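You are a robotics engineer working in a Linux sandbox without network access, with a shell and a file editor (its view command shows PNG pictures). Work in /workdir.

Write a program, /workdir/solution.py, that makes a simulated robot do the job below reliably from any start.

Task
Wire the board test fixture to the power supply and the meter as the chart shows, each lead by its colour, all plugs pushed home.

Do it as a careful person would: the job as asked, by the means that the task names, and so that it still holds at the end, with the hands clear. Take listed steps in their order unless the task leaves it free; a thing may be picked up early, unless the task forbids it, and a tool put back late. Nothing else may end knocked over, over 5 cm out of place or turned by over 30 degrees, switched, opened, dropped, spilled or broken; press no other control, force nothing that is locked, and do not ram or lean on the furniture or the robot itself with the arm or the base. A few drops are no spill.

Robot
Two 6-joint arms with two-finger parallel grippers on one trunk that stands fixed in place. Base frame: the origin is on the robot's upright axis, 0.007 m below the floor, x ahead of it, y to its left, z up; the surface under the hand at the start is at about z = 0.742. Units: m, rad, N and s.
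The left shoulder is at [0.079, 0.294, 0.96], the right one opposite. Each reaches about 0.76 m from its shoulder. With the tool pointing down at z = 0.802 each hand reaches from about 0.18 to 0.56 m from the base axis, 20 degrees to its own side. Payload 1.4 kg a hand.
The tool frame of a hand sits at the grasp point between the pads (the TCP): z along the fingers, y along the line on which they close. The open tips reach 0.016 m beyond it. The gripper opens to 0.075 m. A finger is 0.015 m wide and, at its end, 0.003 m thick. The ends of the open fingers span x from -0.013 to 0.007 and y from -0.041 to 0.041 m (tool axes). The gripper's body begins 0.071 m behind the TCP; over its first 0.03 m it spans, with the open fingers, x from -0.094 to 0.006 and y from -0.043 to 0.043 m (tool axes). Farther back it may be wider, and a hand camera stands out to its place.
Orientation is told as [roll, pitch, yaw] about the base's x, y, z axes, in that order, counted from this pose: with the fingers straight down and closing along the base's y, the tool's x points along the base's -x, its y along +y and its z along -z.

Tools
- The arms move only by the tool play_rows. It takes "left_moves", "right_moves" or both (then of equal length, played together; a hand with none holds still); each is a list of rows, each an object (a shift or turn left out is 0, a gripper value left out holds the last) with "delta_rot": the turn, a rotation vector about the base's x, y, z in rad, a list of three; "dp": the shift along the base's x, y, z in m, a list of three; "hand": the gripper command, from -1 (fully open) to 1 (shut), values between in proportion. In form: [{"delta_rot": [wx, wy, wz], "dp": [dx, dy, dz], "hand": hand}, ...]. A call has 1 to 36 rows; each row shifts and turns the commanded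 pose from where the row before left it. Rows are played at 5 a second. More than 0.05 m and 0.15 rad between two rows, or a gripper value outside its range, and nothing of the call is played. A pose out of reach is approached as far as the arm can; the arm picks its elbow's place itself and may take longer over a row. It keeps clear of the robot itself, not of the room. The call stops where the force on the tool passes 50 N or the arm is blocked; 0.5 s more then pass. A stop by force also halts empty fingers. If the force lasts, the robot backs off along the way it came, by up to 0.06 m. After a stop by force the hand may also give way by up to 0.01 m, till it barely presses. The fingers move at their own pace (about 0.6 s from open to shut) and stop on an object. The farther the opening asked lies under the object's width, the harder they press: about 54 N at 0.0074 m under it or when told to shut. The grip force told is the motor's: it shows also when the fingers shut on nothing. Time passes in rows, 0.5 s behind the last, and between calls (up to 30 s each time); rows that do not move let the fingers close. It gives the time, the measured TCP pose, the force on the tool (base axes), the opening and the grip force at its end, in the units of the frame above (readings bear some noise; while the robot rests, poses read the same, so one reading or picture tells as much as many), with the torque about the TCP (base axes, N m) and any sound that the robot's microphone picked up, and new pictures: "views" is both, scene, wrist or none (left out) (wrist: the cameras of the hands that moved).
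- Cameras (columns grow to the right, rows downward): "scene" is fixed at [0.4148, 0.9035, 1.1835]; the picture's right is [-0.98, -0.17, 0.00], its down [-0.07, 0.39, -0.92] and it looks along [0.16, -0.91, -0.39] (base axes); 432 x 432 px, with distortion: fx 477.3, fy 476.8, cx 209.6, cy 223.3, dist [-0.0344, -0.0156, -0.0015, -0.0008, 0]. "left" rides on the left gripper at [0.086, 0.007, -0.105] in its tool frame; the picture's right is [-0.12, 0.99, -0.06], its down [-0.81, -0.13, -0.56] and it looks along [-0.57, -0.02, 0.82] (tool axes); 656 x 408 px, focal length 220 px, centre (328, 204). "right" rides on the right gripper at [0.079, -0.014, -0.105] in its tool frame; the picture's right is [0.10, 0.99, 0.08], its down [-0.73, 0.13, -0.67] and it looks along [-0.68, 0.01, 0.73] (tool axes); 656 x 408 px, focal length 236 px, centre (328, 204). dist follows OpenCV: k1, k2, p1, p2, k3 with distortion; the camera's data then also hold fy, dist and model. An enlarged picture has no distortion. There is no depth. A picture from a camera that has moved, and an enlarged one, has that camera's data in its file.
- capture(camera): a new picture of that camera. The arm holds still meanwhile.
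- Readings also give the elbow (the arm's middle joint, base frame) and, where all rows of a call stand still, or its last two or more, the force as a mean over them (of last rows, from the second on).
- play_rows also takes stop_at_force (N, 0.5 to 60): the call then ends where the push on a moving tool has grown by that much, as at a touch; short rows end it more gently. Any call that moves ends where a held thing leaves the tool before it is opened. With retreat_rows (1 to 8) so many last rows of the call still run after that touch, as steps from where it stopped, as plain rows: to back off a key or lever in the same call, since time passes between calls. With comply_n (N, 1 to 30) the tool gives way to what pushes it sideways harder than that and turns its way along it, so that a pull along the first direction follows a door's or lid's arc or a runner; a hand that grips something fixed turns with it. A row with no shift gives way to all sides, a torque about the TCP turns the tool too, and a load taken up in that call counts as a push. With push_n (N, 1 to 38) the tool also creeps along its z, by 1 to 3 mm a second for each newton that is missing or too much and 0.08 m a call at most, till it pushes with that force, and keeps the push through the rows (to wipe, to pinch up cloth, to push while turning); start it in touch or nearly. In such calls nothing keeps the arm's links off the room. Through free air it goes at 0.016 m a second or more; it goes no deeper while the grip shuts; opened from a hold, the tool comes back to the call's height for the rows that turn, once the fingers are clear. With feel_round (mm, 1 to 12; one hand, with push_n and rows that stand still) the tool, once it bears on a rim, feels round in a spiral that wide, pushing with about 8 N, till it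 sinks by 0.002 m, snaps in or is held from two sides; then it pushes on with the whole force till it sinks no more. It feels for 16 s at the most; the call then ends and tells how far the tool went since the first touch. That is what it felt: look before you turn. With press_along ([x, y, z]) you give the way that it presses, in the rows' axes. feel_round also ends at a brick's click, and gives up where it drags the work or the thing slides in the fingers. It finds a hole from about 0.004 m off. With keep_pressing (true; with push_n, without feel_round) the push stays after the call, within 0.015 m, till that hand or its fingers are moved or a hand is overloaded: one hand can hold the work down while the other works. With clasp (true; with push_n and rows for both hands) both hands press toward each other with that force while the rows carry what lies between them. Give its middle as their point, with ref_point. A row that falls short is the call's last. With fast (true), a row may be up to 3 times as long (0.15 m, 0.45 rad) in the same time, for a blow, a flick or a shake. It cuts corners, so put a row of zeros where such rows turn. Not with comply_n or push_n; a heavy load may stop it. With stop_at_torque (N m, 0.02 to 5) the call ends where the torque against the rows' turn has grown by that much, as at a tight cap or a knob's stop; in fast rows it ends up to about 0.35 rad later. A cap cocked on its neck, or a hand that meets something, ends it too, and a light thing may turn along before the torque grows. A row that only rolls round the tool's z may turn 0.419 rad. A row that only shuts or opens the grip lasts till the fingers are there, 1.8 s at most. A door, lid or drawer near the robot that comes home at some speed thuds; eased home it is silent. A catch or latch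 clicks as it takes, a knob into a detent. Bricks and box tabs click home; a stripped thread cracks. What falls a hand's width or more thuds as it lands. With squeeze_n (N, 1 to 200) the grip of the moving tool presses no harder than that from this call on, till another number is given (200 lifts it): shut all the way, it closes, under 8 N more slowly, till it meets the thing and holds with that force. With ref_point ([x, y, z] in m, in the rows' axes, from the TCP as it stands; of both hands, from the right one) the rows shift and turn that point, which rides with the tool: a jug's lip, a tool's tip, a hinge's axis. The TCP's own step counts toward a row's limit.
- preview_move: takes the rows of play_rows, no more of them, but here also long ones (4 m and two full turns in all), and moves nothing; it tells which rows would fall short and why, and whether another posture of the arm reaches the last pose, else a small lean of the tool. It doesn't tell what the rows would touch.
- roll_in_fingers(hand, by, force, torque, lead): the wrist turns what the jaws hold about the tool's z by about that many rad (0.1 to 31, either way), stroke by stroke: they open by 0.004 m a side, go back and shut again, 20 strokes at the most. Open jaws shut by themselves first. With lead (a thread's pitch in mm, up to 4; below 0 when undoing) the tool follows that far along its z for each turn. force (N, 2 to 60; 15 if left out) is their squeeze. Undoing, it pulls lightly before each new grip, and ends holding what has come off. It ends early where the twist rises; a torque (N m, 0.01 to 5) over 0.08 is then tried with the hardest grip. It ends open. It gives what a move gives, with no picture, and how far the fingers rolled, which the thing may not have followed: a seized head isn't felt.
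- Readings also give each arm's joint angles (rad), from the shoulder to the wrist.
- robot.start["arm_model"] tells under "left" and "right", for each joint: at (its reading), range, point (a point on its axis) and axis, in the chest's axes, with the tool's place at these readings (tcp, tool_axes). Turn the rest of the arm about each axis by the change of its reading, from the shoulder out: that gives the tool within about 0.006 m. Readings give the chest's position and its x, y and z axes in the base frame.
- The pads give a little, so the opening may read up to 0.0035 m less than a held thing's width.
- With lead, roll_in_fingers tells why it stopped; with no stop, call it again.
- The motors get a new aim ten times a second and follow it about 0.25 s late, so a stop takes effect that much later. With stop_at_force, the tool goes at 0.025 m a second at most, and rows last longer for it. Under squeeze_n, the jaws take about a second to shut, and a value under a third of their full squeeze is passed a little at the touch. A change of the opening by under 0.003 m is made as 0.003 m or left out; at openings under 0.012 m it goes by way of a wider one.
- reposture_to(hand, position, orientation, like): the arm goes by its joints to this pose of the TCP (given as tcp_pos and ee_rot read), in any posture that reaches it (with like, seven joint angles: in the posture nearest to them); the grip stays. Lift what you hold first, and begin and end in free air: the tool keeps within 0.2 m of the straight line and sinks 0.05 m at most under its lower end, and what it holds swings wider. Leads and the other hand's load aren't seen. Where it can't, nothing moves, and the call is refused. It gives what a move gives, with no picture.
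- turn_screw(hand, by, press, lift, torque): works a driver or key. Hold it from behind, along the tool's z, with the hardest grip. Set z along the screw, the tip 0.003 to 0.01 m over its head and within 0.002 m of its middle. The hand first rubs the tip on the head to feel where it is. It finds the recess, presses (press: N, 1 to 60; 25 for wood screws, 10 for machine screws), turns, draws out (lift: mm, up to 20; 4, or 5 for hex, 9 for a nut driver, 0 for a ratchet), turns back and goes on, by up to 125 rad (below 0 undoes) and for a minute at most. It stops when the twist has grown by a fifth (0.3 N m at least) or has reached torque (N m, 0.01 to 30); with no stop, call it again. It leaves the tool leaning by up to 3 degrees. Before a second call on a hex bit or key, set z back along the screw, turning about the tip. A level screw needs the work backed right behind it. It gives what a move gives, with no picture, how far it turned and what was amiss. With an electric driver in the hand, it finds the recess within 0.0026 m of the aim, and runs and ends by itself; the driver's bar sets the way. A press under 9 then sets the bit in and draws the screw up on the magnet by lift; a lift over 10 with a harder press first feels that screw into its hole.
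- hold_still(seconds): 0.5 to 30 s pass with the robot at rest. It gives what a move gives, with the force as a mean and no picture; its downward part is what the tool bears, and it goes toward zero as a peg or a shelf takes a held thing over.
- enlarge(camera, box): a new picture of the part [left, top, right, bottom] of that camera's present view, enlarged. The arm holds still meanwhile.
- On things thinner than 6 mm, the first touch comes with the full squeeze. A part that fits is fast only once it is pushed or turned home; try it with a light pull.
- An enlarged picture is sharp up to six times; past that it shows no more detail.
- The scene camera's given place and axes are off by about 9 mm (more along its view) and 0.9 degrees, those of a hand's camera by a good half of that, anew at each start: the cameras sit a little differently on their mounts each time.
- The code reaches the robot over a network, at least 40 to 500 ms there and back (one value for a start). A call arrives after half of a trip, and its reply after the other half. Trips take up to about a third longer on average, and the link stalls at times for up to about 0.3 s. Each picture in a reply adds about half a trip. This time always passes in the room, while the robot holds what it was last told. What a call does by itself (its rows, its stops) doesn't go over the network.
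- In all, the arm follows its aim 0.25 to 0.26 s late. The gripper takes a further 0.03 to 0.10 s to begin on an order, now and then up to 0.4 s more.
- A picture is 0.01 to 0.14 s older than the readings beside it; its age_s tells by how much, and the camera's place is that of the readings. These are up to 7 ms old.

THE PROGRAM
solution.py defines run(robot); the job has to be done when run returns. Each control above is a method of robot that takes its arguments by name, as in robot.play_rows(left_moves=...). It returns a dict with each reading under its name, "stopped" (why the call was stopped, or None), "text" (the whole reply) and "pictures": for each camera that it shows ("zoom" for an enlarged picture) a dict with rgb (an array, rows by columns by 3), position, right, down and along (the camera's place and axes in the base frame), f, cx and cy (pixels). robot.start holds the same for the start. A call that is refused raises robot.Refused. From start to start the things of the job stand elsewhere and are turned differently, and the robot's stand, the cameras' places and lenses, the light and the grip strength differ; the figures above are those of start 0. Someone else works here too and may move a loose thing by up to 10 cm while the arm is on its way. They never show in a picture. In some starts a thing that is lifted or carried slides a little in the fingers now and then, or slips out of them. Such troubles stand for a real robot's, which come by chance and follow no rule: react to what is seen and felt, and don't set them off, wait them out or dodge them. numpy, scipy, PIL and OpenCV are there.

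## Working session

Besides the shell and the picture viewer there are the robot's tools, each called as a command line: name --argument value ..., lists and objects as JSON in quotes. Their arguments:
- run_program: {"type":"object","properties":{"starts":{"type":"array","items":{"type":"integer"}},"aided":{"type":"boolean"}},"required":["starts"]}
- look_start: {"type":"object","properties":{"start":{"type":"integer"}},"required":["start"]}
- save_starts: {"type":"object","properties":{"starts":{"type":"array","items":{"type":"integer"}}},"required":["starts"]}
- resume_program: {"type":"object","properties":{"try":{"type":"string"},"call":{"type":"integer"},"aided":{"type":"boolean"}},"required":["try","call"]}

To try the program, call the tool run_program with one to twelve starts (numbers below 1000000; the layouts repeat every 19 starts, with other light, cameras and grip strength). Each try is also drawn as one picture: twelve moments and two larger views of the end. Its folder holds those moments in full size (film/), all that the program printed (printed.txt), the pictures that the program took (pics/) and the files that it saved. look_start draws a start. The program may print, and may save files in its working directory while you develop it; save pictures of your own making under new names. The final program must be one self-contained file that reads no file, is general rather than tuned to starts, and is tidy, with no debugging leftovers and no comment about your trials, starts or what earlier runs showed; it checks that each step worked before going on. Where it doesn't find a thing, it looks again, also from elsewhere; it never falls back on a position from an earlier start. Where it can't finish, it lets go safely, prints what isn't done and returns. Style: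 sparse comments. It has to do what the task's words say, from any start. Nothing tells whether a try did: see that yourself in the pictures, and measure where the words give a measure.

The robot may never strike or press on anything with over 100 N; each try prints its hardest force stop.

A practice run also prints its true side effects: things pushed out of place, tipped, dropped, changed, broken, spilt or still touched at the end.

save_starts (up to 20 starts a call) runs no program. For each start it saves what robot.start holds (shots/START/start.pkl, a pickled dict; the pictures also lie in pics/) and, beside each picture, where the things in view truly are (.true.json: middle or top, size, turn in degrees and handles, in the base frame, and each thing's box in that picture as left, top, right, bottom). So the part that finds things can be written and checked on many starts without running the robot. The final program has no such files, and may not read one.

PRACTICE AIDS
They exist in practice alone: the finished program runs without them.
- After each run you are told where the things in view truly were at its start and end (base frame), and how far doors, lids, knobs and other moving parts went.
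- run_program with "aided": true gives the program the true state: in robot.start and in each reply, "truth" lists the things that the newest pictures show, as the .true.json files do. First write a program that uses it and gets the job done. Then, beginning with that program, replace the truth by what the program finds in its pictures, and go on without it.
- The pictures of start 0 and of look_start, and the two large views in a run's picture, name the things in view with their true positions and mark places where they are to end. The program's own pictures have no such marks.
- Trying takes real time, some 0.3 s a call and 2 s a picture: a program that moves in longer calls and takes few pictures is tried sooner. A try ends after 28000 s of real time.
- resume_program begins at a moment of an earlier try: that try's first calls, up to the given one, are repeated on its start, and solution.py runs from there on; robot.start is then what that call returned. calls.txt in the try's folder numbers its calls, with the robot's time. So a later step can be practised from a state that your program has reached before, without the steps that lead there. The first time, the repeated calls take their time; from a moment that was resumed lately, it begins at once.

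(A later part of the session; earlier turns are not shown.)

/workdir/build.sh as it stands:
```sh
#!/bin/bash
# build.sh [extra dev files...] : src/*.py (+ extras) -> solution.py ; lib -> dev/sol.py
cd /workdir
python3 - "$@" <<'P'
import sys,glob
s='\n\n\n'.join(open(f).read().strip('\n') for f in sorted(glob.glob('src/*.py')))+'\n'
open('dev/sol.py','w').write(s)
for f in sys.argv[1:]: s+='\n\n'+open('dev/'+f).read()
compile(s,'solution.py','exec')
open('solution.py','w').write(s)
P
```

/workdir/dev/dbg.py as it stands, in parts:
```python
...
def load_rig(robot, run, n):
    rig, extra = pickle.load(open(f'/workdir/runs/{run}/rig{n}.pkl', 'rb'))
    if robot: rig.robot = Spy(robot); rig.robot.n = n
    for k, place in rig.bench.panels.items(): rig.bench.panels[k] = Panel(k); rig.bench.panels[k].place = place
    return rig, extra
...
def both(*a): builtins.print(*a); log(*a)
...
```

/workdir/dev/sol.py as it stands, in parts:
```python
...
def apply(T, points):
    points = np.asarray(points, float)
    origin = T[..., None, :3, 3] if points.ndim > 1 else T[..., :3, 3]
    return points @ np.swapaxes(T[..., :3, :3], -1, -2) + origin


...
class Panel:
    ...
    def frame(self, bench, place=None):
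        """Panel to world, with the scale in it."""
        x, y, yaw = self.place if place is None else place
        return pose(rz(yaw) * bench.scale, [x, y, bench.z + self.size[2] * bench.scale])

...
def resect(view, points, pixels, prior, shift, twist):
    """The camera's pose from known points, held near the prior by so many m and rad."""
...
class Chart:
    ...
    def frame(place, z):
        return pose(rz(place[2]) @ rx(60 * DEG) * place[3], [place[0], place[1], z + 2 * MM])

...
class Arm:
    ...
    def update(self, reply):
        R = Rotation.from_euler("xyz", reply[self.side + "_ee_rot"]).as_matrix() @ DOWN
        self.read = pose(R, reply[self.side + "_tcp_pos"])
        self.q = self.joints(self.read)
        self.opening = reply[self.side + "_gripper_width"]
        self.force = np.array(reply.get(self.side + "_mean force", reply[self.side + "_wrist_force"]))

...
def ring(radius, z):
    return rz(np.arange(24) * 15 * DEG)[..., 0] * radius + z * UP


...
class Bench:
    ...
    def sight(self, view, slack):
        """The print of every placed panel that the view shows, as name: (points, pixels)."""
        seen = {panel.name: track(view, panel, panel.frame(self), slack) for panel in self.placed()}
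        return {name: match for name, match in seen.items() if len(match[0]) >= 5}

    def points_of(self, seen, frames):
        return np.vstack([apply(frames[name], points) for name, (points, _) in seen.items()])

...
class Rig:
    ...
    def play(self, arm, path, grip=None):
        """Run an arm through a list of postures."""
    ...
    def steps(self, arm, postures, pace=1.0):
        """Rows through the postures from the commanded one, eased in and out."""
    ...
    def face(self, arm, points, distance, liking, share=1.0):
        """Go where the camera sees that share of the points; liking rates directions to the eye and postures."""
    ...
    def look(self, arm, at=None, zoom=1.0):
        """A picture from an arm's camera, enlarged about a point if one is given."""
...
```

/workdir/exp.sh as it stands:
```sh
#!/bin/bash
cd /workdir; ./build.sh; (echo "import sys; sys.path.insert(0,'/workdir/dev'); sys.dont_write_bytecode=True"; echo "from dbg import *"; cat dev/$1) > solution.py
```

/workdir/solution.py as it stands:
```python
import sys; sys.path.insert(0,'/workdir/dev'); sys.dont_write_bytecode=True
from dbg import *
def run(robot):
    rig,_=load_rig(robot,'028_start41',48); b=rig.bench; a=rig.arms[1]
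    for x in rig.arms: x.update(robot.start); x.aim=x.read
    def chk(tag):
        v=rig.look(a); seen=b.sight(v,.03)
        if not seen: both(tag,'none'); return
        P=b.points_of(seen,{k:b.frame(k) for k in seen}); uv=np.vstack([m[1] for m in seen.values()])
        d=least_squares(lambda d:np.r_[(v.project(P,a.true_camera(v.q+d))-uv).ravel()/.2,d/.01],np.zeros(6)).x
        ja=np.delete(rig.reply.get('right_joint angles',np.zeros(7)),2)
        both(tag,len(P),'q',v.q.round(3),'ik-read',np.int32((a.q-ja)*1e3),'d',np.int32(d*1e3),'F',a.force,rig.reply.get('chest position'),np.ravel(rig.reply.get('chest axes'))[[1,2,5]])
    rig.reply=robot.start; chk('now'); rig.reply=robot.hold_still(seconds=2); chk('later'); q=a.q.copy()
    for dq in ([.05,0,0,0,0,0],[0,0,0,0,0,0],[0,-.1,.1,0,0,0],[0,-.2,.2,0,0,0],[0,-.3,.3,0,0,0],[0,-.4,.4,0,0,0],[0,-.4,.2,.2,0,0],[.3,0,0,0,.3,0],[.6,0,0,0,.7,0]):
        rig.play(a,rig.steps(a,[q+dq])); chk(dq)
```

```bash
cd /workdir && cat src/88_insert.py src/95_run.py dev/dbg.py dev/full.py
```

```text
# ---------------------------------------------------------------- plugging in

FLEX = 0.12 * MM
PUSHES = (7, 12, 17, 21, 25, 30, 35, 39)


def socket_view(rig, arm, plug):
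    """A picture of the plug's socket. Where the print round it shows, the picture's pose is corrected by that."""
    panel, place = rig.bench.panels[plug.socket[0]], rig.bench.seat(plug)[:3, 3]
    view = rig.look(arm, place + 0.012 * UP, length(place - arm.true_camera(arm.q)[:3, 3]) / 0.06)
    clarity, _, pixel = register(view, panel, panel.frame(rig.bench), place, 0.012)
    view.anchored = clarity > CLEAR
    say("socket", (pixel - view.project(place)) * length(place - view.eye) / view.f, arm.side, round(clarity, 1))
    if view.anchored:
        ray = view.rays(pixel)
        view.T = pose(view.T[:3, :3], place - ray * ((place - view.eye) @ ray))
    return view


def refind(rig, panel, point):
    """Look for an instrument that may have been moved."""
    for attempt in range(3):
        middle = apply(panel.frame(rig.bench), [0, 0, 0.02])
        arm = min(rig.arms, key=lambda arm: length(arm.shoulder - middle) + bool(arm.plug))
        slant = unit(UP + rig.random.normal(0, 0.2 * attempt, 3))
        if rig.face(arm, middle + ring(0.07, 0), (0.24, 0.45), lambda directions, q: directions @ slant, 0.6):
            if rig.bench.follow(rig.look(arm), panel, point):
                return


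def line_up(rig, arm, whim):
    """Bring the plug just over its socket and measure it there with both cameras.

    Returns its pose when home and its pose in its hand's camera, or None if the hand must take it differently.
    """
    plug, helper, panel = arm.plug, rig.other(arm), rig.bench.panels[arm.plug.socket[0]]
    for _ in range(4):
        way, planned, place = insertion(rig, arm, plug, arm.hold), arm.hold, panel.place
        if way is None:
            return None
        home, socket = way[1], panel.sockets[plug.socket[1]]
        q = arm.solve(shifted(home, np.outer([0.1, 0.085, 0.07, 0.055, 0.04], UP)) @ inverse(arm.hold))
        above = next((q for q in q if arm.ease(q) > 0.06 and rig.room(arm, q) > 0.012), q[-1])
        rig.make_way(helper, arm.balls(np.array([above, q[-1]])).reshape(-1, 4))
        rig.travel(arm, above)
        inspect(rig, arm)
        if not rig.bench.follow(rig.look(arm, home[:3, 3], 2.2), panel, socket):
            refind(rig, panel, socket)
        if shift_between(planned, arm.hold) > 4 * MM or panel.place is not place:
            continue
        rig.glide(arm, shifted(home, (plug.metal + 7 * MM) * UP) @ inverse(arm.hold), 2, 0.25)
        points = home[:3, 3] + np.vstack([np.outer(np.linspace(5 * MM, plug.metal + 0.014, 12), UP), ring(0.02, 8 * MM)[::3]])
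        eyes, views = [arm.true_camera(arm.q)[:3, 3]], []

        def liking(directions, q):
            alike = (directions @ unit(eyes - home[:3, 3]).T).max(axis=1)
            return rig.random.normal(0, whim, len(q)) - np.maximum(alike - 0.4, 0) - abs(directions[:, 2] - 0.6)

        while len(eyes) < 3 and not views and rig.face(helper, points, (0.2, 0.45), liking, 0.85):
            view = socket_view(rig, helper, plug)
            eyes.append(view.eye)
            views += [view] * int(view.anchored)
        rig.make_way(helper, arm.balls(wound_up(arm, arm.q, arm.hold)).reshape(-1, 4), 0.03)
        views.append(socket_view(rig, arm, plug))
        guess = views[-1].T @ inverse(arm.true_mount()) @ arm.hold
        plays = [0.2 * MM if view.anchored else 2 * MM for view in views]
        _, T, score = best_fit(views, [(plug, guess, 0)], spreads(1.5, 2.5), plays)
        if views[0].anchored:
            T = T if score > 0.25 else guess
            return home, inverse(arm.tool) @ T, inverse(views[-1].T) @ T
    raise Trouble("could not line the plug up")


def stir(rig, arm, home, hold):
    """Circle the tip just over the panel, to move any cord off the socket."""
    tool = shifted(home, (arm.plug.metal + MM) * UP) @ inverse(hold)
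    rig.glide(arm, tool)
    radii = np.minimum(np.arange(1, 31) * 0.7 * MM, 14 * MM)
    path = arm.solve(shifted(tool, rz(np.arange(30) * 35 * DEG)[..., 0] * radii[:, None]))
    path = path[(arm.ease(path) > 0.03) & (arm.leeway(np.nan_to_num(path)) > 4 * MM)]
    rig.play(arm, np.vstack([path + np.outer((-1) ** np.arange(len(path)), STICTION), arm.solve(tool)]))


def poise(rig, arm, home, hold, in_camera):
    """Steer the tip to the very mouth of the socket. Returns the hold as seen there, and the aim's offset."""
    plug = arm.plug
    hover = shifted(home, (plug.metal + 2 * MM) * UP)
    rig.glide(arm, hover @ inverse(hold))
    view = socket_view(rig, arm, plug)
    if view.anchored:
        _, T, score = best_fit([view], [(plug, view.T @ in_camera, 0)], spreads(0.4, 0.6))
        hold = inverse(arm.tool) @ (T if score > 0.25 else view.T @ in_camera)
    return hold, rig.settle(arm, hover @ inverse(hold), apply(hold, plug.metal * UP), 0.45 * MM)


def push(rig, arm, home, hold, offset):
    """Push the plug down, harder and harder until it snaps in. Returns how far from home it then seems to be."""
    plug, tip = arm.plug, apply(hold, arm.plug.metal * UP)

    def depth():
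        return apply(inverse(home) @ arm.tool, tip)[2]

    def press(depths, forces):
        """The joints' aims are wound up so that the force goes straight down."""
        q = arm.solve(shifted(home, offset + np.outer(plug.metal - depths, UP)) @ inverse(hold)) + np.zeros((len(forces), 1))
        if not np.isfinite(q).all():
            raise Trouble(f"out of the {arm.side} arm's reach")
        shake = np.r_[(-1) ** np.arange(len(q) - 1), 0]
        rig.play(arm, q + np.outer(forces, arm.winding(q[0], tip)) + np.outer(shake, STICTION))

    say("hover", apply(inverse(home) @ arm.tool, tip), offset)
    plug.standing, reached, force = True, depth(), 3
    try:
        press(np.maximum(np.array([-1, 0, 1, 1, 1, 1]) * MM, reached), [0, 0, 1, 2, 3, 3])
        for force in PUSHES:
            press(min(depth() + MM, plug.metal + FLEX * force), [force - 2] + [force] * 4)
            say(force, apply(inverse(home) @ arm.tool, tip), arm.force)
            reached = min(depth() - FLEX * force, plug.metal - 0.1 * MM)
            if "snap" in rig.heard or (force > (15 if plug.kind == "banana" else 24) and reached < 1.5 * MM):
                break
    except Trouble:
        force = 0 if rig.reply["stopped"] else max(force - 5, 0)
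    snapped = "snap" in rig.heard
    press(np.linspace(depth(), reached, 6), force * np.linspace(0.9, 0, 6) ** 2)
    return 0.0 if snapped or "snap" in rig.heard else plug.metal - reached


def release(rig, arm, home, proud):
    """Let go of a plug that stands in its socket."""
    plug = arm.plug
    plug.T, plug.home, arm.plug = shifted(home, proud * UP), proud == 0, None
    rig.grip(arm, span(plug, arm.hold) + 0.012)
    rig.withdraw(arm, 0.09)
    rig.bench.furnish()


def insert(rig, arm):
    """Plug in what the arm holds and let go of it. False if it takes another grip."""
    plug = arm.plug
    for attempt in range(4):
        lined = line_up(rig, arm, 0.1 * attempt)
        if lined is None:
            return False
        home, hold, in_camera = lined
        if attempt % 2:
            stir(rig, arm, home, hold)
        aim = shifted(home, np.r_[rig.random.normal(0, 0.3 * MM * (attempt > 1), 2), 0])
        hold, offset = poise(rig, arm, aim, hold, in_camera)
        proud = push(rig, arm, aim, hold, offset)
        if proud < 0.45 * plug.metal:
            release(rig, arm, home, proud)
            return True
        rig.glide(arm, shifted(home, (plug.metal + 0.01) * UP) @ inverse(hold), 0, 0.06)
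        plug.standing = False
    return False


def examine(rig, plug):
    """Look whether a plug stands in its socket, and whether it is home."""
    seat = rig.bench.seat(plug)
    home = pose(rz(heading(plug.T[:3, 1]) - np.pi / 2) @ DOWN, seat[:3, 3])
    points, heights = home[:3, 3] + np.vstack([ring(0.011, 8 * MM)[::2], ring(0.011, 0.02)[::2]]), []
    for attempt in range(5):
        slant = unit(UP - rz(2.4 * attempt) @ seat[:3, 1])
        for arm in sorted(rig.arms, key=lambda arm: length(arm.shoulder - home[:3, 3] - 0.1 * slant)):
            if rig.face(arm, points, (0.19, 0.3), lambda directions, q: directions @ slant, 0.7):
                break
        else:
            continue
        view = socket_view(rig, arm, plug)
        spread, play = spreads(np.array([0.2, 0.2, 2]), np.array([1, 1, 8])), [0.2 * MM if view.anchored else 2 * MM]
        T, shown = max((plug.fit([view], shifted(home, rise * plug.metal * UP), spread, play) for rise in (0, 0.3, 0.6)),
                       key=lambda fit: fit[1][0] - 8 * abs(fit[0] - home)[2, 3])
        note("examine", plug, [view], home, T, shown)
        if shown[0] * plug.purity(view, T) > 0.42:
            heights.append((T - home)[2, 3])
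            if min(heights) < MM or len(heights) > 2:
                break
    plug.T = shifted(home, min(heights, default=0) * UP)
    plug.standing, plug.home = bool(heights), min(heights, default=1) < MM
    rig.bench.furnish()


def push_again(rig, plug, whim):
    """Take hold of a plug that stands proud in its socket, and push it home."""
    holds = [hold_for("rear", angle * DEG, roll) for angle in (8, 18, 28) for roll in ROLLS]
    ways = [(way[0] + rig.random.normal(0, whim), arm, hold) for arm in rig.arms for hold in holds
            for way in [insertion(rig, arm, plug, hold)] if way]
    if not ways:
        raise Trouble("no hand can get at the plug")
    _, arm, hold = min(ways, key=lambda way: way[0])
    grasp(rig, plug, arm, "rear", hold, span(plug, hold) + 0.014)
    home = pose(plug.T[:3, :3], rig.bench.seat(plug)[:3, 3])
    hold = inverse(arm.tool) @ shifted(home, (plug.T - home)[2, 3] * UP)
    release(rig, arm, home, push(rig, arm, home, hold, np.zeros(3)))
# ---------------------------------------------------------------- the job

def connect(rig, plug, whim):
    """Pick a plug up, pass it between the hands until one holds it from behind, and plug it in."""
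    plug.grips = {(arm, "rear"): rear_grips(rig, arm, plug) for arm in rig.arms}
    if not any(plug.grips.values()):
        raise Trouble("its socket is out of reach")
    views = find(rig, plug, whim > 0)
    reach = length((rig.bench.seat(plug) - plug.mate.T)[:3, 3] + 0.1 * UP)
    plug.tether = LEAD if plug.mate.home else max(LEAD, reach + 0.02)
    plug.grips.update({(arm, "front"): front_grips(rig, arm, plug) for arm in rig.arms})
    arm, *grip = choose_grip(rig, plug, views, whim)
    grasp(rig, plug, arm, *grip)
    rig.withdraw(arm)
    inspect(rig, arm)
    for _ in range(7):
        arm = next(arm for arm in rig.arms if arm.plug)
        stage(rig, arm)
        if arm.end == "rear" and arm.hold[2, 2] > 0.6 and 4 * MM < cover_of(arm) < 20 * MM and insert(rig, arm):
            return
        hand_over(rig, arm)
    raise Trouble("the plug did not go in")


def list_plugs(rig, wiring):
    """The plugs in the order of work: the leads nearest the instruments first, each to its nearer socket first."""
    bench = rig.bench
    leads = [[Plug(colour, socket, bench.scale) for socket in sockets] for colour, sockets in wiring.items()]
    for a, b in leads:
        a.mate, b.mate = b, a
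    glimpse(rig, [a for a, _ in leads])
    for lead in leads:
        lead.sort(key=lambda plug: length((bench.seat(plug) - plug.T)[:3, 3]))
    leads.sort(key=lambda lead: (lead[0].kind == "banana", abs(apply(inverse(bench.row()), lead[0].T[:3, 3])[0])))
    return [plug for lead in leads for plug in lead]


def work_on(rig, plug, whim):
    """One try at bringing a plug home."""
    stage(rig, plug)
    try:
        let_go(rig)
        if plug.standing:
            examine(rig, plug)
        if not plug.home:
            (push_again if plug.standing else connect)(rig, plug, whim)
    except Trouble as trouble:
        print(f"{plug}: {trouble}")


def wire(rig):
    plugs = rig.bench.plugs
    for turn_number in range(3):
        for plug, attempt in itertools.product(plugs, range(4)):
            if not plug.home:
                work_on(rig, plug, 0.12 * (attempt + turn_number))
        let_go(rig)
        for plug in sorted(plugs, key=lambda plug: plug.T[1, 3]):
            if plug.standing:
                examine(rig, plug)
        if all(plug.home for plug in plugs):
            return


def park(rig):
    with contextlib.suppress(Trouble):
        let_go(rig)
    for arm in rig.arms * 2:
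        with contextlib.suppress(Trouble):
            if length(arm.q - arm.rest) > 0.2:
                rig.travel(arm, arm.rest)


def run(robot):
    rig = Rig(robot)
    try:
        rig.bench.plugs = list_plugs(rig, survey(rig))
        wire(rig)
    except Trouble as trouble:
        print(f"Stopped: {trouble}")
    park(rig)
    undone = [str(plug) for plug in rig.bench.plugs if not plug.home] if rig.bench.plugs else ["all leads"]
    print("Not done: " + "; ".join(undone) if undone else "All plugs are home.")
from sol import *
import pickle, time
np.set_printoptions(precision=4, suppress=True, linewidth=200)
class Spy:
    def __init__(s, robot):
        s.r = robot; s.start = robot.start; s.Refused = robot.Refused; s.n = 0; s.truth = robot.start.get('truth'); s.all = {}
    def __getattr__(s, name):
        def f(**k):
            s.n += 1; r = getattr(s.r, name)(**k)
            if r.get('truth'):
                s.truth = r['truth']
                for t in s.truth: s.all[(t['name'], tuple(np.round(t['centre'], 2)))] = t
            x = [l for l in r['text'].split('\n') if not l.startswith(('t:', 'left_', 'right_', 'chest', 'head', 'taken', 'left joints', 'right joints')) and 'times; it has' not in l and 'stops so far' not in l]
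            if x: print('   #', s.n, x)
            return r
        return f
def thing(T, name, i=0): return [t for t in T if name in t['name']][i]
def tool_at(p, yaw=0, tilt=0, lean=0): return pose(rz(yaw * DEG) @ ry(-tilt * DEG) @ rx(lean * DEG) @ DOWN, p)
def save_rig(rig, extra=None):
    r = rig.robot; rig.robot = None; sg = rig.bench.sightings; rig.bench.sightings = []; P = rig.bench.panels
    rig.bench.panels = {n: p.place for n, p in P.items()}
    reply, rig.reply = rig.reply, {k: v for k, v in rig.reply.items() if k != 'pictures'}
    for a in rig.arms: a.lens.smooth = a.lens.rgb = None
    pickle.dump((rig, extra), open(f'rig{r.n}.pkl', 'wb')); rig.robot = r; rig.bench.sightings = sg; rig.bench.panels = P; print('saved at', r.n)
def load_rig(robot, run, n):
    rig, extra = pickle.load(open(f'/workdir/runs/{run}/rig{n}.pkl', 'rb'))
    if robot: rig.robot = Spy(robot); rig.robot.n = n
    for k, place in rig.bench.panels.items(): rig.bench.panels[k] = Panel(k); rig.bench.panels[k].place = place
    return rig, extra
def truth_map(rig, T):
    A = np.array([thing(T, n)['centre'][:2] for n in CASES]); B = np.array([rig.bench.panels[n].place[:2] for n in CASES])
    a = (A - A.mean(0)) @ [1, 1j]; b = (B - B.mean(0)) @ [1, 1j]; R = rz(np.angle((b * a.conj()).sum()))
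    return pose(R, np.r_[B.mean(0), rig.bench.z] - R @ np.r_[A.mean(0), thing(T, 'fixture')['foot_top_z'][0]])
def plug_truth(rig, a, name):
    rig.robot.capture(camera=a.side)
    t = min([t for t in rig.robot.truth if name in t['name']], key=lambda t: np.linalg.norm(apply(rig.W, t['centre']) - a.tool[:3, 3]))
    print('  n', rig.robot.n, 'plug', t['centre'], 'in tool', (apply(inverse(a.tool) @ rig.W, t['centre']) * 1000).round(1), 'yaw', t['yaw'], 'tilt', t['tilt'], 'tool tilt', round(np.arccos(-a.tool[2, 2]) / DEG, 1), 'w', a.opening, 'F', a.force, rig.reply[a.side + '_grip_force'])
    return t
def strip(v):
    import copy; v = copy.copy(v); v.side = v.arm.side; v.tool = v.arm.true_tool(v.q); v.arm = None; v.grey = v.smooth = None; return v
def unstrip(v): v.smooth = blur(np.float32(v.rgb), .7); v.grey = v.rgb.max(axis=2).astype(np.float32); return v
def tri(pairs):
    A = np.zeros((3, 3)); b = np.zeros(3)
    for v, uv in pairs:
        d = v.rays(uv); M = np.eye(3) - np.outer(d, d); A += M; b += M @ v.T[:3, 3]
    return np.linalg.solve(A, b)
def show(name, ims, cols=1):
    H = max(i.shape[0] for i in ims); W = max(i.shape[1] for i in ims)
    ims = [np.dstack([i] * 3) if i.ndim == 2 else i for i in ims]
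    ims = [np.pad(np.clip(i, 0, 255).astype(np.uint8), ((0, H - i.shape[0]), (0, W - i.shape[1]), (0, 0))) for i in ims]
    while len(ims) % cols: ims.append(ims[0] * 0)
    cv2.imwrite(f'/workdir/v/{name}.png', np.vstack([np.hstack(ims[i:i + cols]) for i in range(0, len(ims), cols)])[..., ::-1])
import glob
def datas():
    for f in sorted(glob.glob('/workdir/runs/*/data.pkl')): yield f.split('/')[-2], pickle.load(open(f, 'rb'))
def rig_of(run): return load_rig(None, run, int(glob.glob(f'/workdir/runs/{run}/rig*.pkl')[0].split('rig')[-1][:-4]))[0]
def overlay(v, plug, T, size=300, out=300, T0=None):
    k = out / size; c = v.project(apply(T, [0, 0, -.008])); im = cv2.resize(cv2.getRectSubPix(v.rgb, (size, size), tuple(np.clip(c,0,v.size-1))), (out, out), interpolation=cv2.INTER_CUBIC if k > 1 else cv2.INTER_AREA); c=np.clip(c,0,v.size-1)
    for TT, col in ((T0, (0, 0, 255)), (T, (0, 255, 0))):
        if TT is None: continue
        for u in np.int32(np.round((v.project(apply(TT, plug.outline(v, TT)[0])) - c) * k + (out - 1) / 2)):
            if 0 <= u.min() and u.max() < out: im[u[1], u[0]] = col
    return im
def lying(p, h): return pose(rz(h) @ ry(np.pi / 2), p) @ pose(p=(0, 0, .012))
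WIRING={'red':[('supply','PLUS'),('fixture','PLUS')],'black':[('supply','MINUS'),('fixture','MINUS')],'white':[('supply','USB'),('fixture','CHARGE')],'yellow':[('meter','VOLTS'),('fixture','PROBE')]}
def mkplugs(rig):
    out=[]
    for c,ss in WIRING.items():
        a,b=[Plug(c,s,rig.bench.scale) for s in ss]; a.mate,b.mate=b,a; out+=[a,b]
    return out
def hs(h): return f'a{np.arctan2(h[0,2],h[2,2])/DEG:.0f} r{np.arctan2(h[1,0],h[1,1])/DEG:.0f} p{(h[:3,3]*1e3).round(1)}'
import sol
LOG=[]
def hook(name, plug, views, T0, T, shown):
    d=gap(pose(), inverse(T0)@T); print(f'  {len(LOG)} {name} {plug.colour} d',(d[:3]*1e3).round(1),(d[3:]/DEG).round(1),'q',shown.round(2))
    LOG.append((name,plug.colour,plug.socket,[strip(v) for v in views],T0,T,shown)); pickle.dump(LOG[-1],open(f'fit{len(LOG)-1:03d}.pkl','wb'))
sol.HOOK=hook
def fits(run,sel=None,cols=6,out=210,scale=1.0):
    ims=[]
    try: scale=rig_of(run).bench.scale
    except Exception: pass
    for f in sorted(glob.glob(f'/workdir/runs/{run}/fit*.pkl')):
        if sel is not None and int(f[-7:-4]) not in sel: continue
        name,c,s,vs,T0,T,q=pickle.load(open(f,'rb')); pl=Plug(c,s,scale)
        for v in vs:
            unstrip(v); im=overlay(v,pl,T,int(min(400,.075*v.f/length(v.eye-T[:3,3]))),out)[::-1,::-1].copy(); cv2.putText(im,f'{f[-7:-4]} {name} {v.side[0]}',(2,12),0,.4,(255,255,0)); ims.append(im)
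    show('a',ims,cols)
def true_plug(rig,p,pick=0):
    T=list(rig.robot.all.values()) or rig.T0; W=rig.W
    c=[t for t in rig.T0 if t['name']==p.colour+' plug' and (p.kind=='banana' or (t['size'][0]>.0142)==(p.kind=='USB'))]
    t=sorted(c,key=lambda t:t['centre'][1])[pick]; return lying(apply(W,t['centre']),(t['yaw']+90)*DEG)@pose(rz(np.pi))

import builtins, sys, traceback
VERB=open('log.txt','w') if '/runs/' in __import__('os').getcwd() or not __import__('os').getcwd().startswith('/workdir') else sys.stdout
def log(*a): builtins.print(*a,file=VERB,flush=True)
def both(*a): builtins.print(*a); log(*a)
print=log
def say(a,p,*r): log('   ',a,(np.array(p)*1e3).round(1),*r)
def stage(rig,x):
    if isinstance(x,Plug): both(f'@{rig.robot.n} t{rig.reply["t"]:.0f} {x.colour[0]}>{x.socket[0][0]}{x.socket[1]}')
    else: log(f' @{rig.robot.n}',x.side,x.end,hs(x.hold),'w',x.opening,'cover',round(cover_of(x)*1e3,1))
    save_rig(rig)
sol.say,sol.stage,sol.print=say,stage,both
import json
def picmap(run):
    calls=[l.split() for l in open(f'/workdir/runs/{run}/calls.txt') if l[:1].isdigit()]
    pc=[int(c[0]) for c in calls if c[3] in('enlarge','capture')]
    fs=sorted([f for f in glob.glob(f'/workdir/runs/{run}/pics/*.png') if '/000_' not in f],key=lambda f:int(f.split('/')[-1].split('_')[0]))
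    return dict(zip(pc[-len(fs):],fs[-len(pc):]))
def rig_before(run,call):
    ns=sorted(int(f.split('rig')[-1][:-4]) for f in glob.glob(f'/workdir/runs/{run}/rig*.pkl')); return load_rig(None,run,max([n for n in ns if n<=call] or ns[:1]))[0]
def view_of(run,call,rig=None,side=None):
    rig=rig or rig_before(run,call)
    f=picmap(run)[call]; d=json.load(open(f[:-4]+'.json')); d['rgb']=cv2.imread(f)[...,::-1].copy(); v=View(d)
    side=side or ('left' if 'left' in f else 'right' if 'right' in f else None)
    arms=[a for a in rig.arms if a.side==side] or sorted(rig.arms,key=lambda a:(a.ease(a.joints(v.read@inverse(a.mount)))<0,not a.plug))
    a=v.arm=arms[0]; v.q=a.joints(v.read@inverse(a.mount)); v.T=a.true_camera(v.q); v.balls=a.balls(v.q,fine=True); return v
LIMIT=4
class Enough(Exception): pass
def run(robot):
    t0=time.time(); r=Spy(robot); rig=Rig(r); count=[0]
    def pr(*a):
        both('  !',r.n,*a); count[0]+=1
        if count[0]>=LIMIT: raise Enough()
    sol.print=pr
    try:
        rig.bench.plugs=list_plugs(rig,survey(rig)); wire(rig); park(rig)
    except Enough: pass
    except Exception: both(traceback.format_exc()[-700:])
    both('HOME',sum(p.home for p in rig.bench.plugs),'real',round(time.time()-t0)); save_rig(rig)
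```

View /workdir/runs/028_start41/film.png

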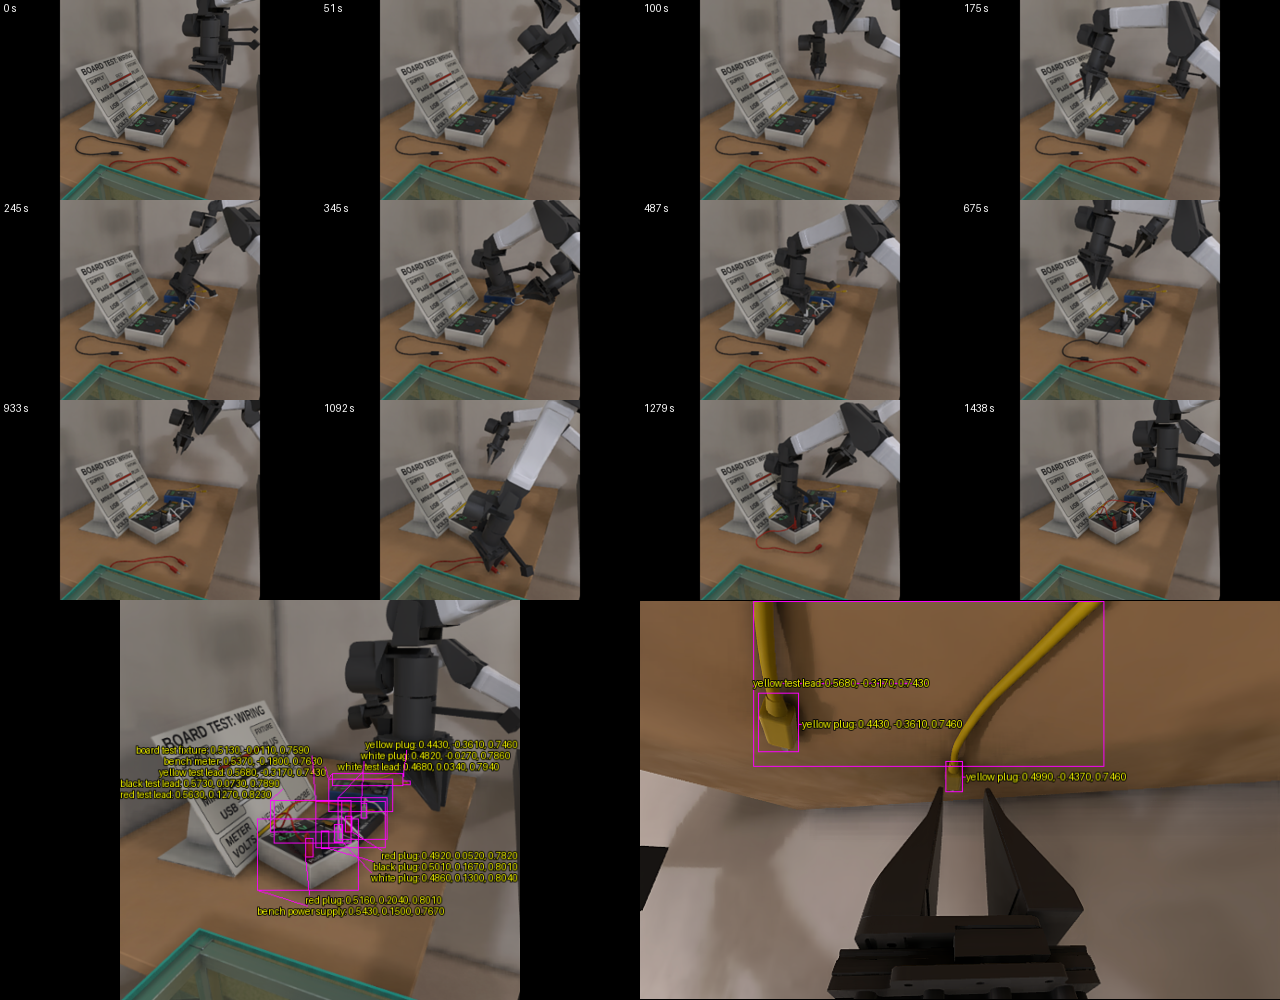

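```bash
cd /workdir && ls dev runs | head -120; cat dev/t23.py dev/t24.py dev/t25.py; cat runs/028_start41/printed.txt
```

```text
dev:
base.py
chart.npy
dbg.py
e1.py
e10.py
e11.py
e2.py
e3.py
e4.py
e5.py
e6.py
e7.py
e8.py
e9.py
full.py
mkchart.py
mkpanel.py
mkpanel2.py
mkpanel3.py
panels.pkl
panels2.pkl
poses.pkl
prints.py
sol.py
t.py
t10.py
t11.py
t12.py
t13.py
t14.py
t15.py
t16.py
t17.py
t18.py
t19.py
t2.py
t20.py
t21.py
t22.py
t23.py
t24.py
t25.py
t3.py
t4.py
t5.py
t6.py
t7.py
t8.py
t9.py
x1.py

runs:
002_start1
003_start10
004_start12
005_start13
005_start5
006_start12
007_start12
008_start10
009_start10
010_start10
011_start10
012_start10
013_start10
014_start10
015_start10
016_start10
017_start10
018_start19
018_start21
019_start19
019_start21
020_start19
020_start21
020_start29
020_start30
020_start33
020_start35
021_start21
021_start22
021_start25
021_start30
021_start33
021_start36
022_start25
023_start25
024_start23
025_start23
025_start5
026_start0
027_start0
028_start20
028_start41
029_start41
from dbg import *
# all sightings of a run
def collect(run,last=10**9,skip={}):
    rig=rig_before(run,0); b=rig.bench; out=[]
    for c,f in picmap(run).items():
        if c>last: break
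        best=None
        for side in ('left','right'):
            if ('left' in f or 'right' in f) and side not in f: continue
            v=view_of(run,c,rig,side)
            if not v.arm.ease(v.q)>-.02: continue
            seen={n:m for n,m in b.sight(v,.025).items() if c<skip.get(n,1e9)}; n=sum(len(m[0]) for m in seen.values())
            if n:
                P=b.points_of(seen,{k:b.frame(k) for k in seen}); e=length(v.project(P)-np.vstack([m[1] for m in seen.values()])).mean()*length(P.mean(0)-v.eye)/v.f
                if best is None or e<best[0]: best=(e,c,v,seen)
        if best: e,c,v,seen=best; v=strip(v); v.rgb=None; out.append((c,v,seen,e))
    pickle.dump(out,open(f'/tmp/sight_{run}.pkl','wb')); print(run,' '.join(f'{c}{v.side[0]}:{e*1e3:.1f}' for c,v,s,e in out))
collect(sys.argv[1],int(sys.argv[2]),eval(sys.argv[3]))
from dbg import *
def setup(run):
    rig=rig_before(run,0); S=pickle.load(open(f'/tmp/sight_{run}.pkl','rb'))
    for c,v,s,e in S: v.arm=[a for a in rig.arms if a.side==v.side][0]
    return rig,S
def errs(rig,S):
    b=rig.bench; out=[]
    for c,v,seen,e in S:
        v.T=v.arm.true_camera(v.q); P=b.points_of(seen,{k:b.frame(k) for k in seen}); out.append(1e3*length(v.project(P)-np.vstack([m[1] for m in seen.values()])).mean()*length(P.mean(0)-v.eye)/v.f)
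    return np.array(out)
if __name__=='__main__':
  for run in ('028_start41',):
    rig,S=setup(run); b=rig.bench
    for a in rig.arms: print(((a.errors-ERROR_MEAN)/ERROR_SPREAD).round(1))
    for last in (46,46,999,999):
        b.sightings=[(v,s) for c,v,s,e in S if c<last]; r=b.adjust(); print(last,np.median(r),r.max(),b.z,b.scale); print(' '.join(f'{x[0]}{x[1].side[0]}:{e:.1f}' for x,e in zip(S,errs(rig,S)) if x[1].side=='right'))
        for a in rig.arms: print(((a.errors-ERROR_MEAN)/ERROR_SPREAD).round(1))
from t24 import *
def loads(q):
    pitch, side = q[1]+q[2]+q[3], q[4]-np.pi/2
    wrist=(0.94+0.62*np.cos(side))*np.sin(pitch); elbow=wrist+5.4*np.sin(q[1]+q[2]-ELBOW_BEND)
    return np.array([elbow+8.8*np.sin(q[1]),elbow,wrist,.62*np.sin(side)*np.cos(pitch)])
rig,S=setup('028_start41'); b=rig.bench
b.sightings=[(v,s) for c,v,s,e in S]; b.adjust(); rows=[]
for (c,v,seen,e),E in zip(S,errs(rig,S)):
    if v.side!='right': continue
    a=v.arm; P=b.points_of(seen,{k:b.frame(k) for k in seen}); uv=np.vstack([m[1] for m in seen.values()])
    d=least_squares(lambda d:np.r_[(v.project(P,a.true_camera(v.q+d))-uv).ravel()/.2,d/.01],np.zeros(6)).x
    rows.append((loads(v.q)[2],f'{c:4} n{len(P):2} e{E:4.1f} q {v.q.round(2)} L {loads(v.q).round(2)} d {np.int32(d*1e3)}'))
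for r in sorted(rows): print(r[1])
@48 t127 w>fCHARGE
@108 t267 w>fCHARGE
@170 t402 w>sUSB
@225 t524 b>sMINUS
@293 t670 b>fMINUS
@356 t805 b>fMINUS
  ! 398 black lead to fixture MINUS: could not find the plug
@398 t915 b>fMINUS
  ! 430 black lead to fixture MINUS: could not find the plug
@430 t996 b>fMINUS
  ! 458 black lead to fixture MINUS: no hand can get at the plug
@458 t1053 r>sPLUS
@533 t1235 r>sPLUS
@559 t1290 r>fPLUS
@612 t1406 y>mVOLTS
  ! 621 yellow lead to meter VOLTS: the plug is no longer where it was
HOME 5 real 3025
```

```bash
cd /workdir && cat dev/e11.py; cat runs/029_start41/printed.txt | head -40; head -50 runs/029_start41/log.txt | cut -c1-220; cd dev; python3 t25.py | cut -c1-150
```

```text
def run(robot):
    rig,_=load_rig(robot,'028_start41',48); b=rig.bench; a=rig.arms[1]
    for x in rig.arms: x.update(robot.start); x.aim=x.read
    def chk(tag):
        v=rig.look(a); seen=b.sight(v,.03)
        if not seen: both(tag,'none'); return
        P=b.points_of(seen,{k:b.frame(k) for k in seen}); uv=np.vstack([m[1] for m in seen.values()])
        d=least_squares(lambda d:np.r_[(v.project(P,a.true_camera(v.q+d))-uv).ravel()/.2,d/.01],np.zeros(6)).x
        ja=np.delete(rig.reply.get('right_joint angles',np.zeros(7)),2)
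        both(tag,len(P),'q',v.q.round(3),'ik-read',np.int32((a.q-ja)*1e3),'d',np.int32(d*1e3),'F',a.force,rig.reply.get('chest position'),np.ravel(rig.reply.get('chest axes'))[[1,2,5]])
    rig.reply=robot.start; chk('now'); rig.reply=robot.hold_still(seconds=2); chk('later'); q=a.q.copy()
    for dq in ([.05,0,0,0,0,0],[0,0,0,0,0,0],[0,-.1,.1,0,0,0],[0,-.2,.2,0,0,0],[0,-.3,.3,0,0,0],[0,-.4,.4,0,0,0],[0,-.4,.2,.2,0,0],[.3,0,0,0,.3,0],[.6,0,0,0,.7,0]):
        rig.play(a,rig.steps(a,[q+dq])); chk(dq)
now 39 q [0.135 1.129 0.773 1.032 0.705 0.708] ik-read [ 0  2 -3  4  0 -2] d [ 11 -10  20  -5  -1   2] F [1.4 0.6 0.4] [-0.0, -0.0, 0.9599] [0. 0. 0.]
later 39 q [0.135 1.129 0.773 1.032 0.705 0.707] ik-read [-2  0 -3  4  0 -2] d [ 11 -10  20  -5  -1   2] F [1.4 0.6 0.4] [-0.0, -0.0, 0.9599] [0. 0. 0.]
[0.05, 0, 0, 0, 0, 0] 36 q [0.184 1.138 0.761 1.041 0.705 0.704] ik-read [ 0  2 -4  3  0 -1] d [11 -9 19 -4 -2  2] F [ 1.4 -0.8 -0.2] [-0.0, -0.0, 0.9599] [0. 0. 0.]
[0, 0, 0, 0, 0, 0] 37 q [0.142 1.138 0.76  1.041 0.705 0.699] ik-read [0 0 0 0 0 0] d [ 17 -10  21  -6  -2   2] F [1.1 0.2 0.2] [-0.0, -0.0, 0.9599] [0. 0. 0.]
[0, -0.1, 0.1, 0, 0, 0] 38 q [0.144 1.064 0.858 1.04  0.704 0.701] ik-read [ 0 -1  6 -4  0  2] d [10  0  4  0 -1  0] F [7.9 1.  0.3] [-0.0, -0.0, 0.9599] [0. 0. 0.]
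[0, -0.2, 0.2, 0, 0, 0] 39 q [0.144 0.961 0.96  1.04  0.704 0.702] ik-read [ 0 -2  2 -3  0  0] d [  3   6 -12   7   0   0] F [ 5.2  0.3 -0.1] [-0.0, -0.0, 0.9599] [0. 0. 0.]
[0, -0.3, 0.3, 0, 0, 0] 38 q [0.145 0.858 1.064 1.043 0.704 0.701] ik-read [ 0  0 -2  0 -1  0] d [  0  10 -22  10   0  -1] F [5.3 0.6 0.2] [-0.0, -0.0, 0.9599] [0. 0. 0.]
[0, -0.4, 0.4, 0, 0, 0] 36 q [0.143 0.762 1.161 1.043 0.703 0.699] ik-read [ 0  0  0  0  0 -1] d [  0   8 -18   9   0  -1] F [4.7 1.9 0.1] [-0.0, -0.0, 0.9599] [0. 0. 0.]
[0, -0.4, 0.2, 0.2, 0, 0] 35 q [0.141 0.752 0.984 1.222 0.703 0.699] ik-read [ 0  2 -2  2  0 -1] d [  0   5 -15   5   1  -1] F [-3.5 -0.1 -2.4] [-0.0, -0.0, 0.9599] [0. 0. 0.]
[0.3, 0, 0, 0, 0.3, 0] 29 q [0.432 1.136 0.76  1.049 0.983 0.7  ] ik-read [ 0  1 -2  3  0  0] d [10 -3  4  0 -2  4] F [-2.8 -0.9  0. ] [-0.0, -0.0, 0.9599] [0. 0. 0.]
[0.6, 0, 0, 0, 0.7, 0] 16 q [0.728 1.145 0.745 1.046 1.387 0.709] ik-read [0 0 0 0 0 0] d [ -3   7 -20   6   6   0] F [1.4 1.3 0.6] [-0.0, -0.0, 0.9599] [0. 0. 0.]
now 39 q [0.135 1.129 0.773 1.032 0.705 0.708] ik-read [ 0  2 -3  4  0 -2] d [ 11 -10  20  -5  -1   2] F [1.4 0.6 0.4] [-0.0, -0.0, 0.9599] [0. 0. 0.]
later 39 q [0.135 1.129 0.773 1.032 0.705 0.707] ik-read [-2  0 -3  4  0 -2] d [ 11 -10  20  -5  -1   2] F [1.4 0.6 0.4] [-0.0, -0.0, 0.9599] [0. 0. 0.]
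[0.05, 0, 0, 0, 0, 0] 36 q [0.184 1.138 0.761 1.041 0.705 0.704] ik-read [ 0  2 -4  3  0 -1] d [11 -9 19 -4 -2  2] F [ 1.4 -0.8 -0.2] [-0.0, -0.0, 0.9599] [0. 0. 0.]
[0, 0, 0, 0, 0, 0] 37 q [0.142 1.138 0.76  1.041 0.705 0.699] ik-read [0 0 0 0 0 0] d [ 17 -10  21  -6  -2   2] F [1.1 0.2 0.2] [-0.0, -0.0, 0.9599] [0. 0. 0.]
[0, -0.1, 0.1, 0, 0, 0] 38 q [0.144 1.064 0.858 1.04  0.704 0.701] ik-read [ 0 -1  6 -4  0  2] d [10  0  4  0 -1  0] F [7.9 1.  0.3] [-0.0, -0.0, 0.9599] [0. 0. 0.]
[0, -0.2, 0.2, 0, 0, 0] 39 q [0.144 0.961 0.96  1.04  0.704 0.702] ik-read [ 0 -2  2 -3  0  0] d [  3   6 -12   7   0   0] F [ 5.2  0.3 -0.1] [-0.0, -0.0, 0.9599] [0. 0. 0.]
[0, -0.3, 0.3, 0, 0, 0] 38 q [0.145 0.858 1.064 1.043 0.704 0.701] ik-read [ 0  0 -2  0 -1  0] d [  0  10 -22  10   0  -1] F [5.3 0.6 0.2] [-0.0, -0.0, 0.9599] [0. 0. 0.]
[0, -0.4, 0.4, 0, 0, 0] 36 q [0.143 0.762 1.161 1.043 0.703 0.699] ik-read [ 0  0  0  0  0 -1] d [  0   8 -18   9   0  -1] F [4.7 1.9 0.1] [-0.0, -0.0, 0.9599] [0. 0. 0.]
[0, -0.4, 0.2, 0.2, 0, 0] 35 q [0.141 0.752 0.984 1.222 0.703 0.699] ik-read [ 0  2 -2  2  0 -1] d [  0   5 -15   5   1  -1] F [-3.5 -0.1 -2.4] [-0.0, -0.0, 0.9599] [0. 0. 0.]
[0.3, 0, 0, 0, 0.3, 0] 29 q [0.432 1.136 0.76  1.049 0.983 0.7  ] ik-read [ 0  1 -2  3  0  0] d [10 -3  4  0 -2  4] F [-2.8 -0.9  0. ] [-0.0, -0.0, 0.9599] [0. 0. 0.]
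[0.6, 0, 0, 0, 0.7, 0] 16 q [0.728 1.145 0.745 1.046 1.387 0.709] ik-read [0 0 0 0 0 0] d [ -3   7 -20   6   6   0] F [1.4 1.3 0.6] [-0.0, -0.0, 0.9599] [0. 0. 0.]
  50 n20 e 3.9 q [-0.12  0.71  1.29  1.4   1.26  0.36] L [10.66  4.9  -0.4   0.18] d [-4  2 -5  2  3  0]
 445 n 5 e 2.5 q [0.45 0.68 1.36 1.31 1.08 0.23] L [10.49  4.96 -0.31  0.28] d [-2  0 -2  0  1  0]
 380 n 6 e 2.7 q [0.21 0.65 1.32 1.31 0.96 0.52] L [10.48  5.12 -0.2   0.35] d [ -6  20 -31  22  -2  -6]
 379 n 5 e 2.5 q [0.21 0.65 1.32 1.31 0.96 0.52] L [10.48  5.12 -0.2   0.35] d [-3  3 -1 -4  0 -2]
 422 n 6 e 3.4 q [0.05 0.57 1.35 1.32 1.11 0.47] L [ 9.95  5.22 -0.15  0.27] d [ -7   4   4 -10  -4  -8]
 421 n 6 e 3.2 q [0.05 0.57 1.35 1.32 1.11 0.47] L [ 9.95  5.22 -0.15  0.27] d [-3  2 -1 -4  0 -2]
 116 n 6 e 2.9 q [0.23 0.84 1.43 0.84 1.14 0.92] L [11.43  4.89  0.05  0.26] d [ -4  13 -19  15   0  -2]
  38 n11 e 9.4 q [0.33 1.05 0.63 1.41 2.09 1.69] L [13.08  5.43  0.08 -0.31] d [10 -5 15  5 -3  4]
  42 n13 e 4.5 q [ 0.36  0.97  0.8   1.26  1.63 -1.43] L [12.84  5.57  0.18 -0.04] d [ 7 -3  5  5  1  2]
   8 n19 e 2.0 q [0.61 0.13 1.67 1.21 1.62 0.4 ] L [ 6.73  5.61  0.21 -0.03] d [ 0  0 -1  1  2  3]
   4 n29 e 2.6 q [-0.01 -0.11  1.91  1.18  1.6   0.19] L [ 4.69  5.65  0.25 -0.02] d [ 0  0  2  0 -1  0]
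  36 n39 e15.1 q [0.14 1.13 0.77 1.03 0.7  0.71] L [13.61  5.65  0.28  0.46] d [ 15 -22  47 -17  -2   5]
 118 n 7 e 3.6 q [0.27 0.93 1.15 0.87 1.1  1.86] L [12.54  5.49  0.28  0.28] d [-3  0 -4  3  6 -3]
  40 n22 e 2.8 q [ 1.05  1.06  0.91  0.93  2.44 -0.95] L [13.34  5.65  0.32 -0.46] d [ -3   6 -10   1   4  -2]
 155 n10 e 0.9 q [0.6  0.87 0.88 1.13 1.75 0.69] L [12.52  5.78  0.38 -0.11] d [  0   8 -14   5  -2  -5]
 112 n 6 e 2.7 q [0.06 0.86 1.07 0.92 0.78 1.26] L [12.44  5.76  0.4   0.42] d [-6  0 -1  0 -4 -1]
 152 n11 e 2.2 q [0.61 0.91 0.76 1.19 1.77 0.69] L [12.73  5.77  0.42 -0.12] d [ -2   5 -13   4  -4  -7]
  88 n 6 e 1.6 q [ 0.16  0.25  1.62  0.99  1.15 -1.3 ] L [7.97 5.82 0.42 0.24] d [-5  4  0  0 -3  0]
 121 n17 e 0.8 q [0.26 0.76 0.86 1.22 1.18 1.46] L [11.83  5.75  0.44  0.23] d [ 0  2 -1 -1  1  0]
 392 n13 e 3.4 q [0.01 0.85 0.87 1.11 1.29 1.35] L [12.47  5.85  0.47  0.16] d [ 4  0  2  0  0 -1]
 430 n13 e 4.0 q [-0.03  0.87  0.9   1.04  1.02  1.27] L [12.62  5.87  0.47  0.31] d [ 5 -1  1  2  0  0]
 404 n14 e 3.0 q [0.21 0.63 1.05 1.09 0.97 1.43] L [11.06  5.89  0.53  0.32] d [ 0  0 -3  0  6  0]
 437 n19 e 1.3 q [0.07 0.82 0.91 1.02 0.85 1.39] L [12.34  5.93  0.55  0.38] d [-1  0  0  0  1  0]
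 407 n13 e 2.0 q [0.06 0.67 0.94 1.14 0.96 1.22] L [11.27  5.84  0.55  0.33] d [ 0 -1 -2 -1  0  0]
 377 n13 e 2.1 q [0.07 0.8  0.93 1.01 1.   0.99] L [12.26  5.96  0.58  0.31] d [ 2  0 -2  0  0  0]
 441 n13 e11.2 q [-0.08  0.91  0.79  1.02  0.91  1.16] L [12.93  5.95  0.59  0.35] d [12 -3  5  5 -1  2]
 447 n13 e 1.9 q [0.04 0.83 0.91 0.98 1.17 1.22] L [12.48  6.    0.62  0.22] d [3 0 0 0 0 0]
 365 n 5 e 1.6 q [ 0.93  0.44  1.91  0.34  1.8  -0.95] L [ 9.09  5.32  0.68 -0.13] d [-17  -2  -8  13 -27  -9]
  32 n15 e 2.4 q [ 0.36  0.64  1.44  0.54  0.8  -1.86] L [11.12  5.9   0.69  0.37] d [ 3  0 -2  5  0  0]
 385 n10 e 9.1 q [0.01 0.9  0.83 0.92 1.11 0.83] L [12.98  6.09  0.7   0.25] d [10 -1  2  3 -1  1]
 419 n13 e 2.2 q [-0.17  0.64  1.1   0.87  1.    1.57] L [11.39  6.12  0.74  0.29] d [ 0  2 -2 -2  0  0]
 110 n 5 e 2.8 q [0.62 0.02 2.25 0.38 1.7  1.71] L [ 5.74  5.61  0.75 -0.07] d [-13   1  -3   3  -9  -8]
 370 n 8 e 2.4 q [ 0.91  0.51  1.47  0.56  1.99 -1.29] L [10.47  6.19  0.86 -0.21] d [ 0  1 -2  0 -3  0]
 210 n 5 e 1.9 q [ 0.44  0.5   1.3   0.71  1.07 -1.63] L [10.46  6.28  0.88  0.24] d [-3  0  0  0  0  2]
  44 n19 e 4.7 q [0.76 0.45 1.69 0.35 2.17 1.85] L [ 9.8   6.    0.88 -0.28] d [-7  1  0 -5  0 -7]
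  34 n12 e 0.8 q [-0.2   0.21  2.45 -0.32  1.1   1.86] L [6.46 4.65 1.07 0.2 ] d [ 0  4  0 -6  0  0]
 276 n 9 e 3.0 q [ 0.6   0.38  1.38  0.56  1.48 -1.08] L [9.78 6.53 1.13 0.04] d [-1  2 -3  0  3  6]
  30 n28 e 3.3 q [ 0.7   0.35  2.32 -0.44  2.11 -1.87] L [ 7.7   4.66  1.16 -0.2 ] d [-5 -1  4 -6  0  0]
 142 n 6 e 0.6 q [ 1.04  0.34  2.4  -0.53  2.04 -1.55] L [ 7.36  4.43  1.2  -0.17] d [-14 -11   6   0 -30   2]
 148 n17 e 0.9 q [ 0.97  0.35  2.41 -0.6   1.97 -1.6 ] L [ 7.39  4.38  1.25 -0.14] d [ 0  0  2 -4 -1  1]
 144 n 5 e 1.2 q [ 0.97  0.35  2.41 -0.6   1.97 -1.6 ] L [ 7.39  4.39  1.25 -0.14] d [-3 -4 -1  7 -9  4]
```

```bash
cd /workdir && cat > dev/e12.py <<'E'
def run(robot):
    rig,_=load_rig(robot,'028_start41',48); b=rig.bench; l,a=rig.arms
    for x in rig.arms: x.update(robot.start); x.aim=x.read
    def one(a):
        v=rig.look(a); seen=b.sight(v,.03)
        if not seen: return 'none'
        P=b.points_of(seen,{k:b.frame(k) for k in seen}); uv=np.vstack([m[1] for m in seen.values()])
        T,_=resect(v,P,uv,v.T,.02,.05); d=gap(v.T,T)
        return f'{len(P)} eye{v.eye.round(3)} d{(d*1e3).round(1)}'
    def chk(tag): both(tag,'L',one(l),'R',one(a),a.force,l.force)
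    rig.reply=robot.start; q=a.q.copy()
    P=apply(b.frame('supply'),ring(.07,.008)); rig.face(l,P,(.22,.3),lambda d,q:d[:,2]-.3*q[:,1]-.5*abs(q[:,0])); both(l.q)
    for dq in ([0,0,0,0,0,0],[0,-.1,.1,0,0,0],[0,-.2,.2,0,0,0],[0,-.4,.4,0,0,0],[0,-.7,.7,0,0,0],[0,0,0,0,0,0]):
        rig.play(a,rig.steps(a,[q+dq])); chk(dq)
E
./exp.sh e12.py
```

```text
(no output)
```

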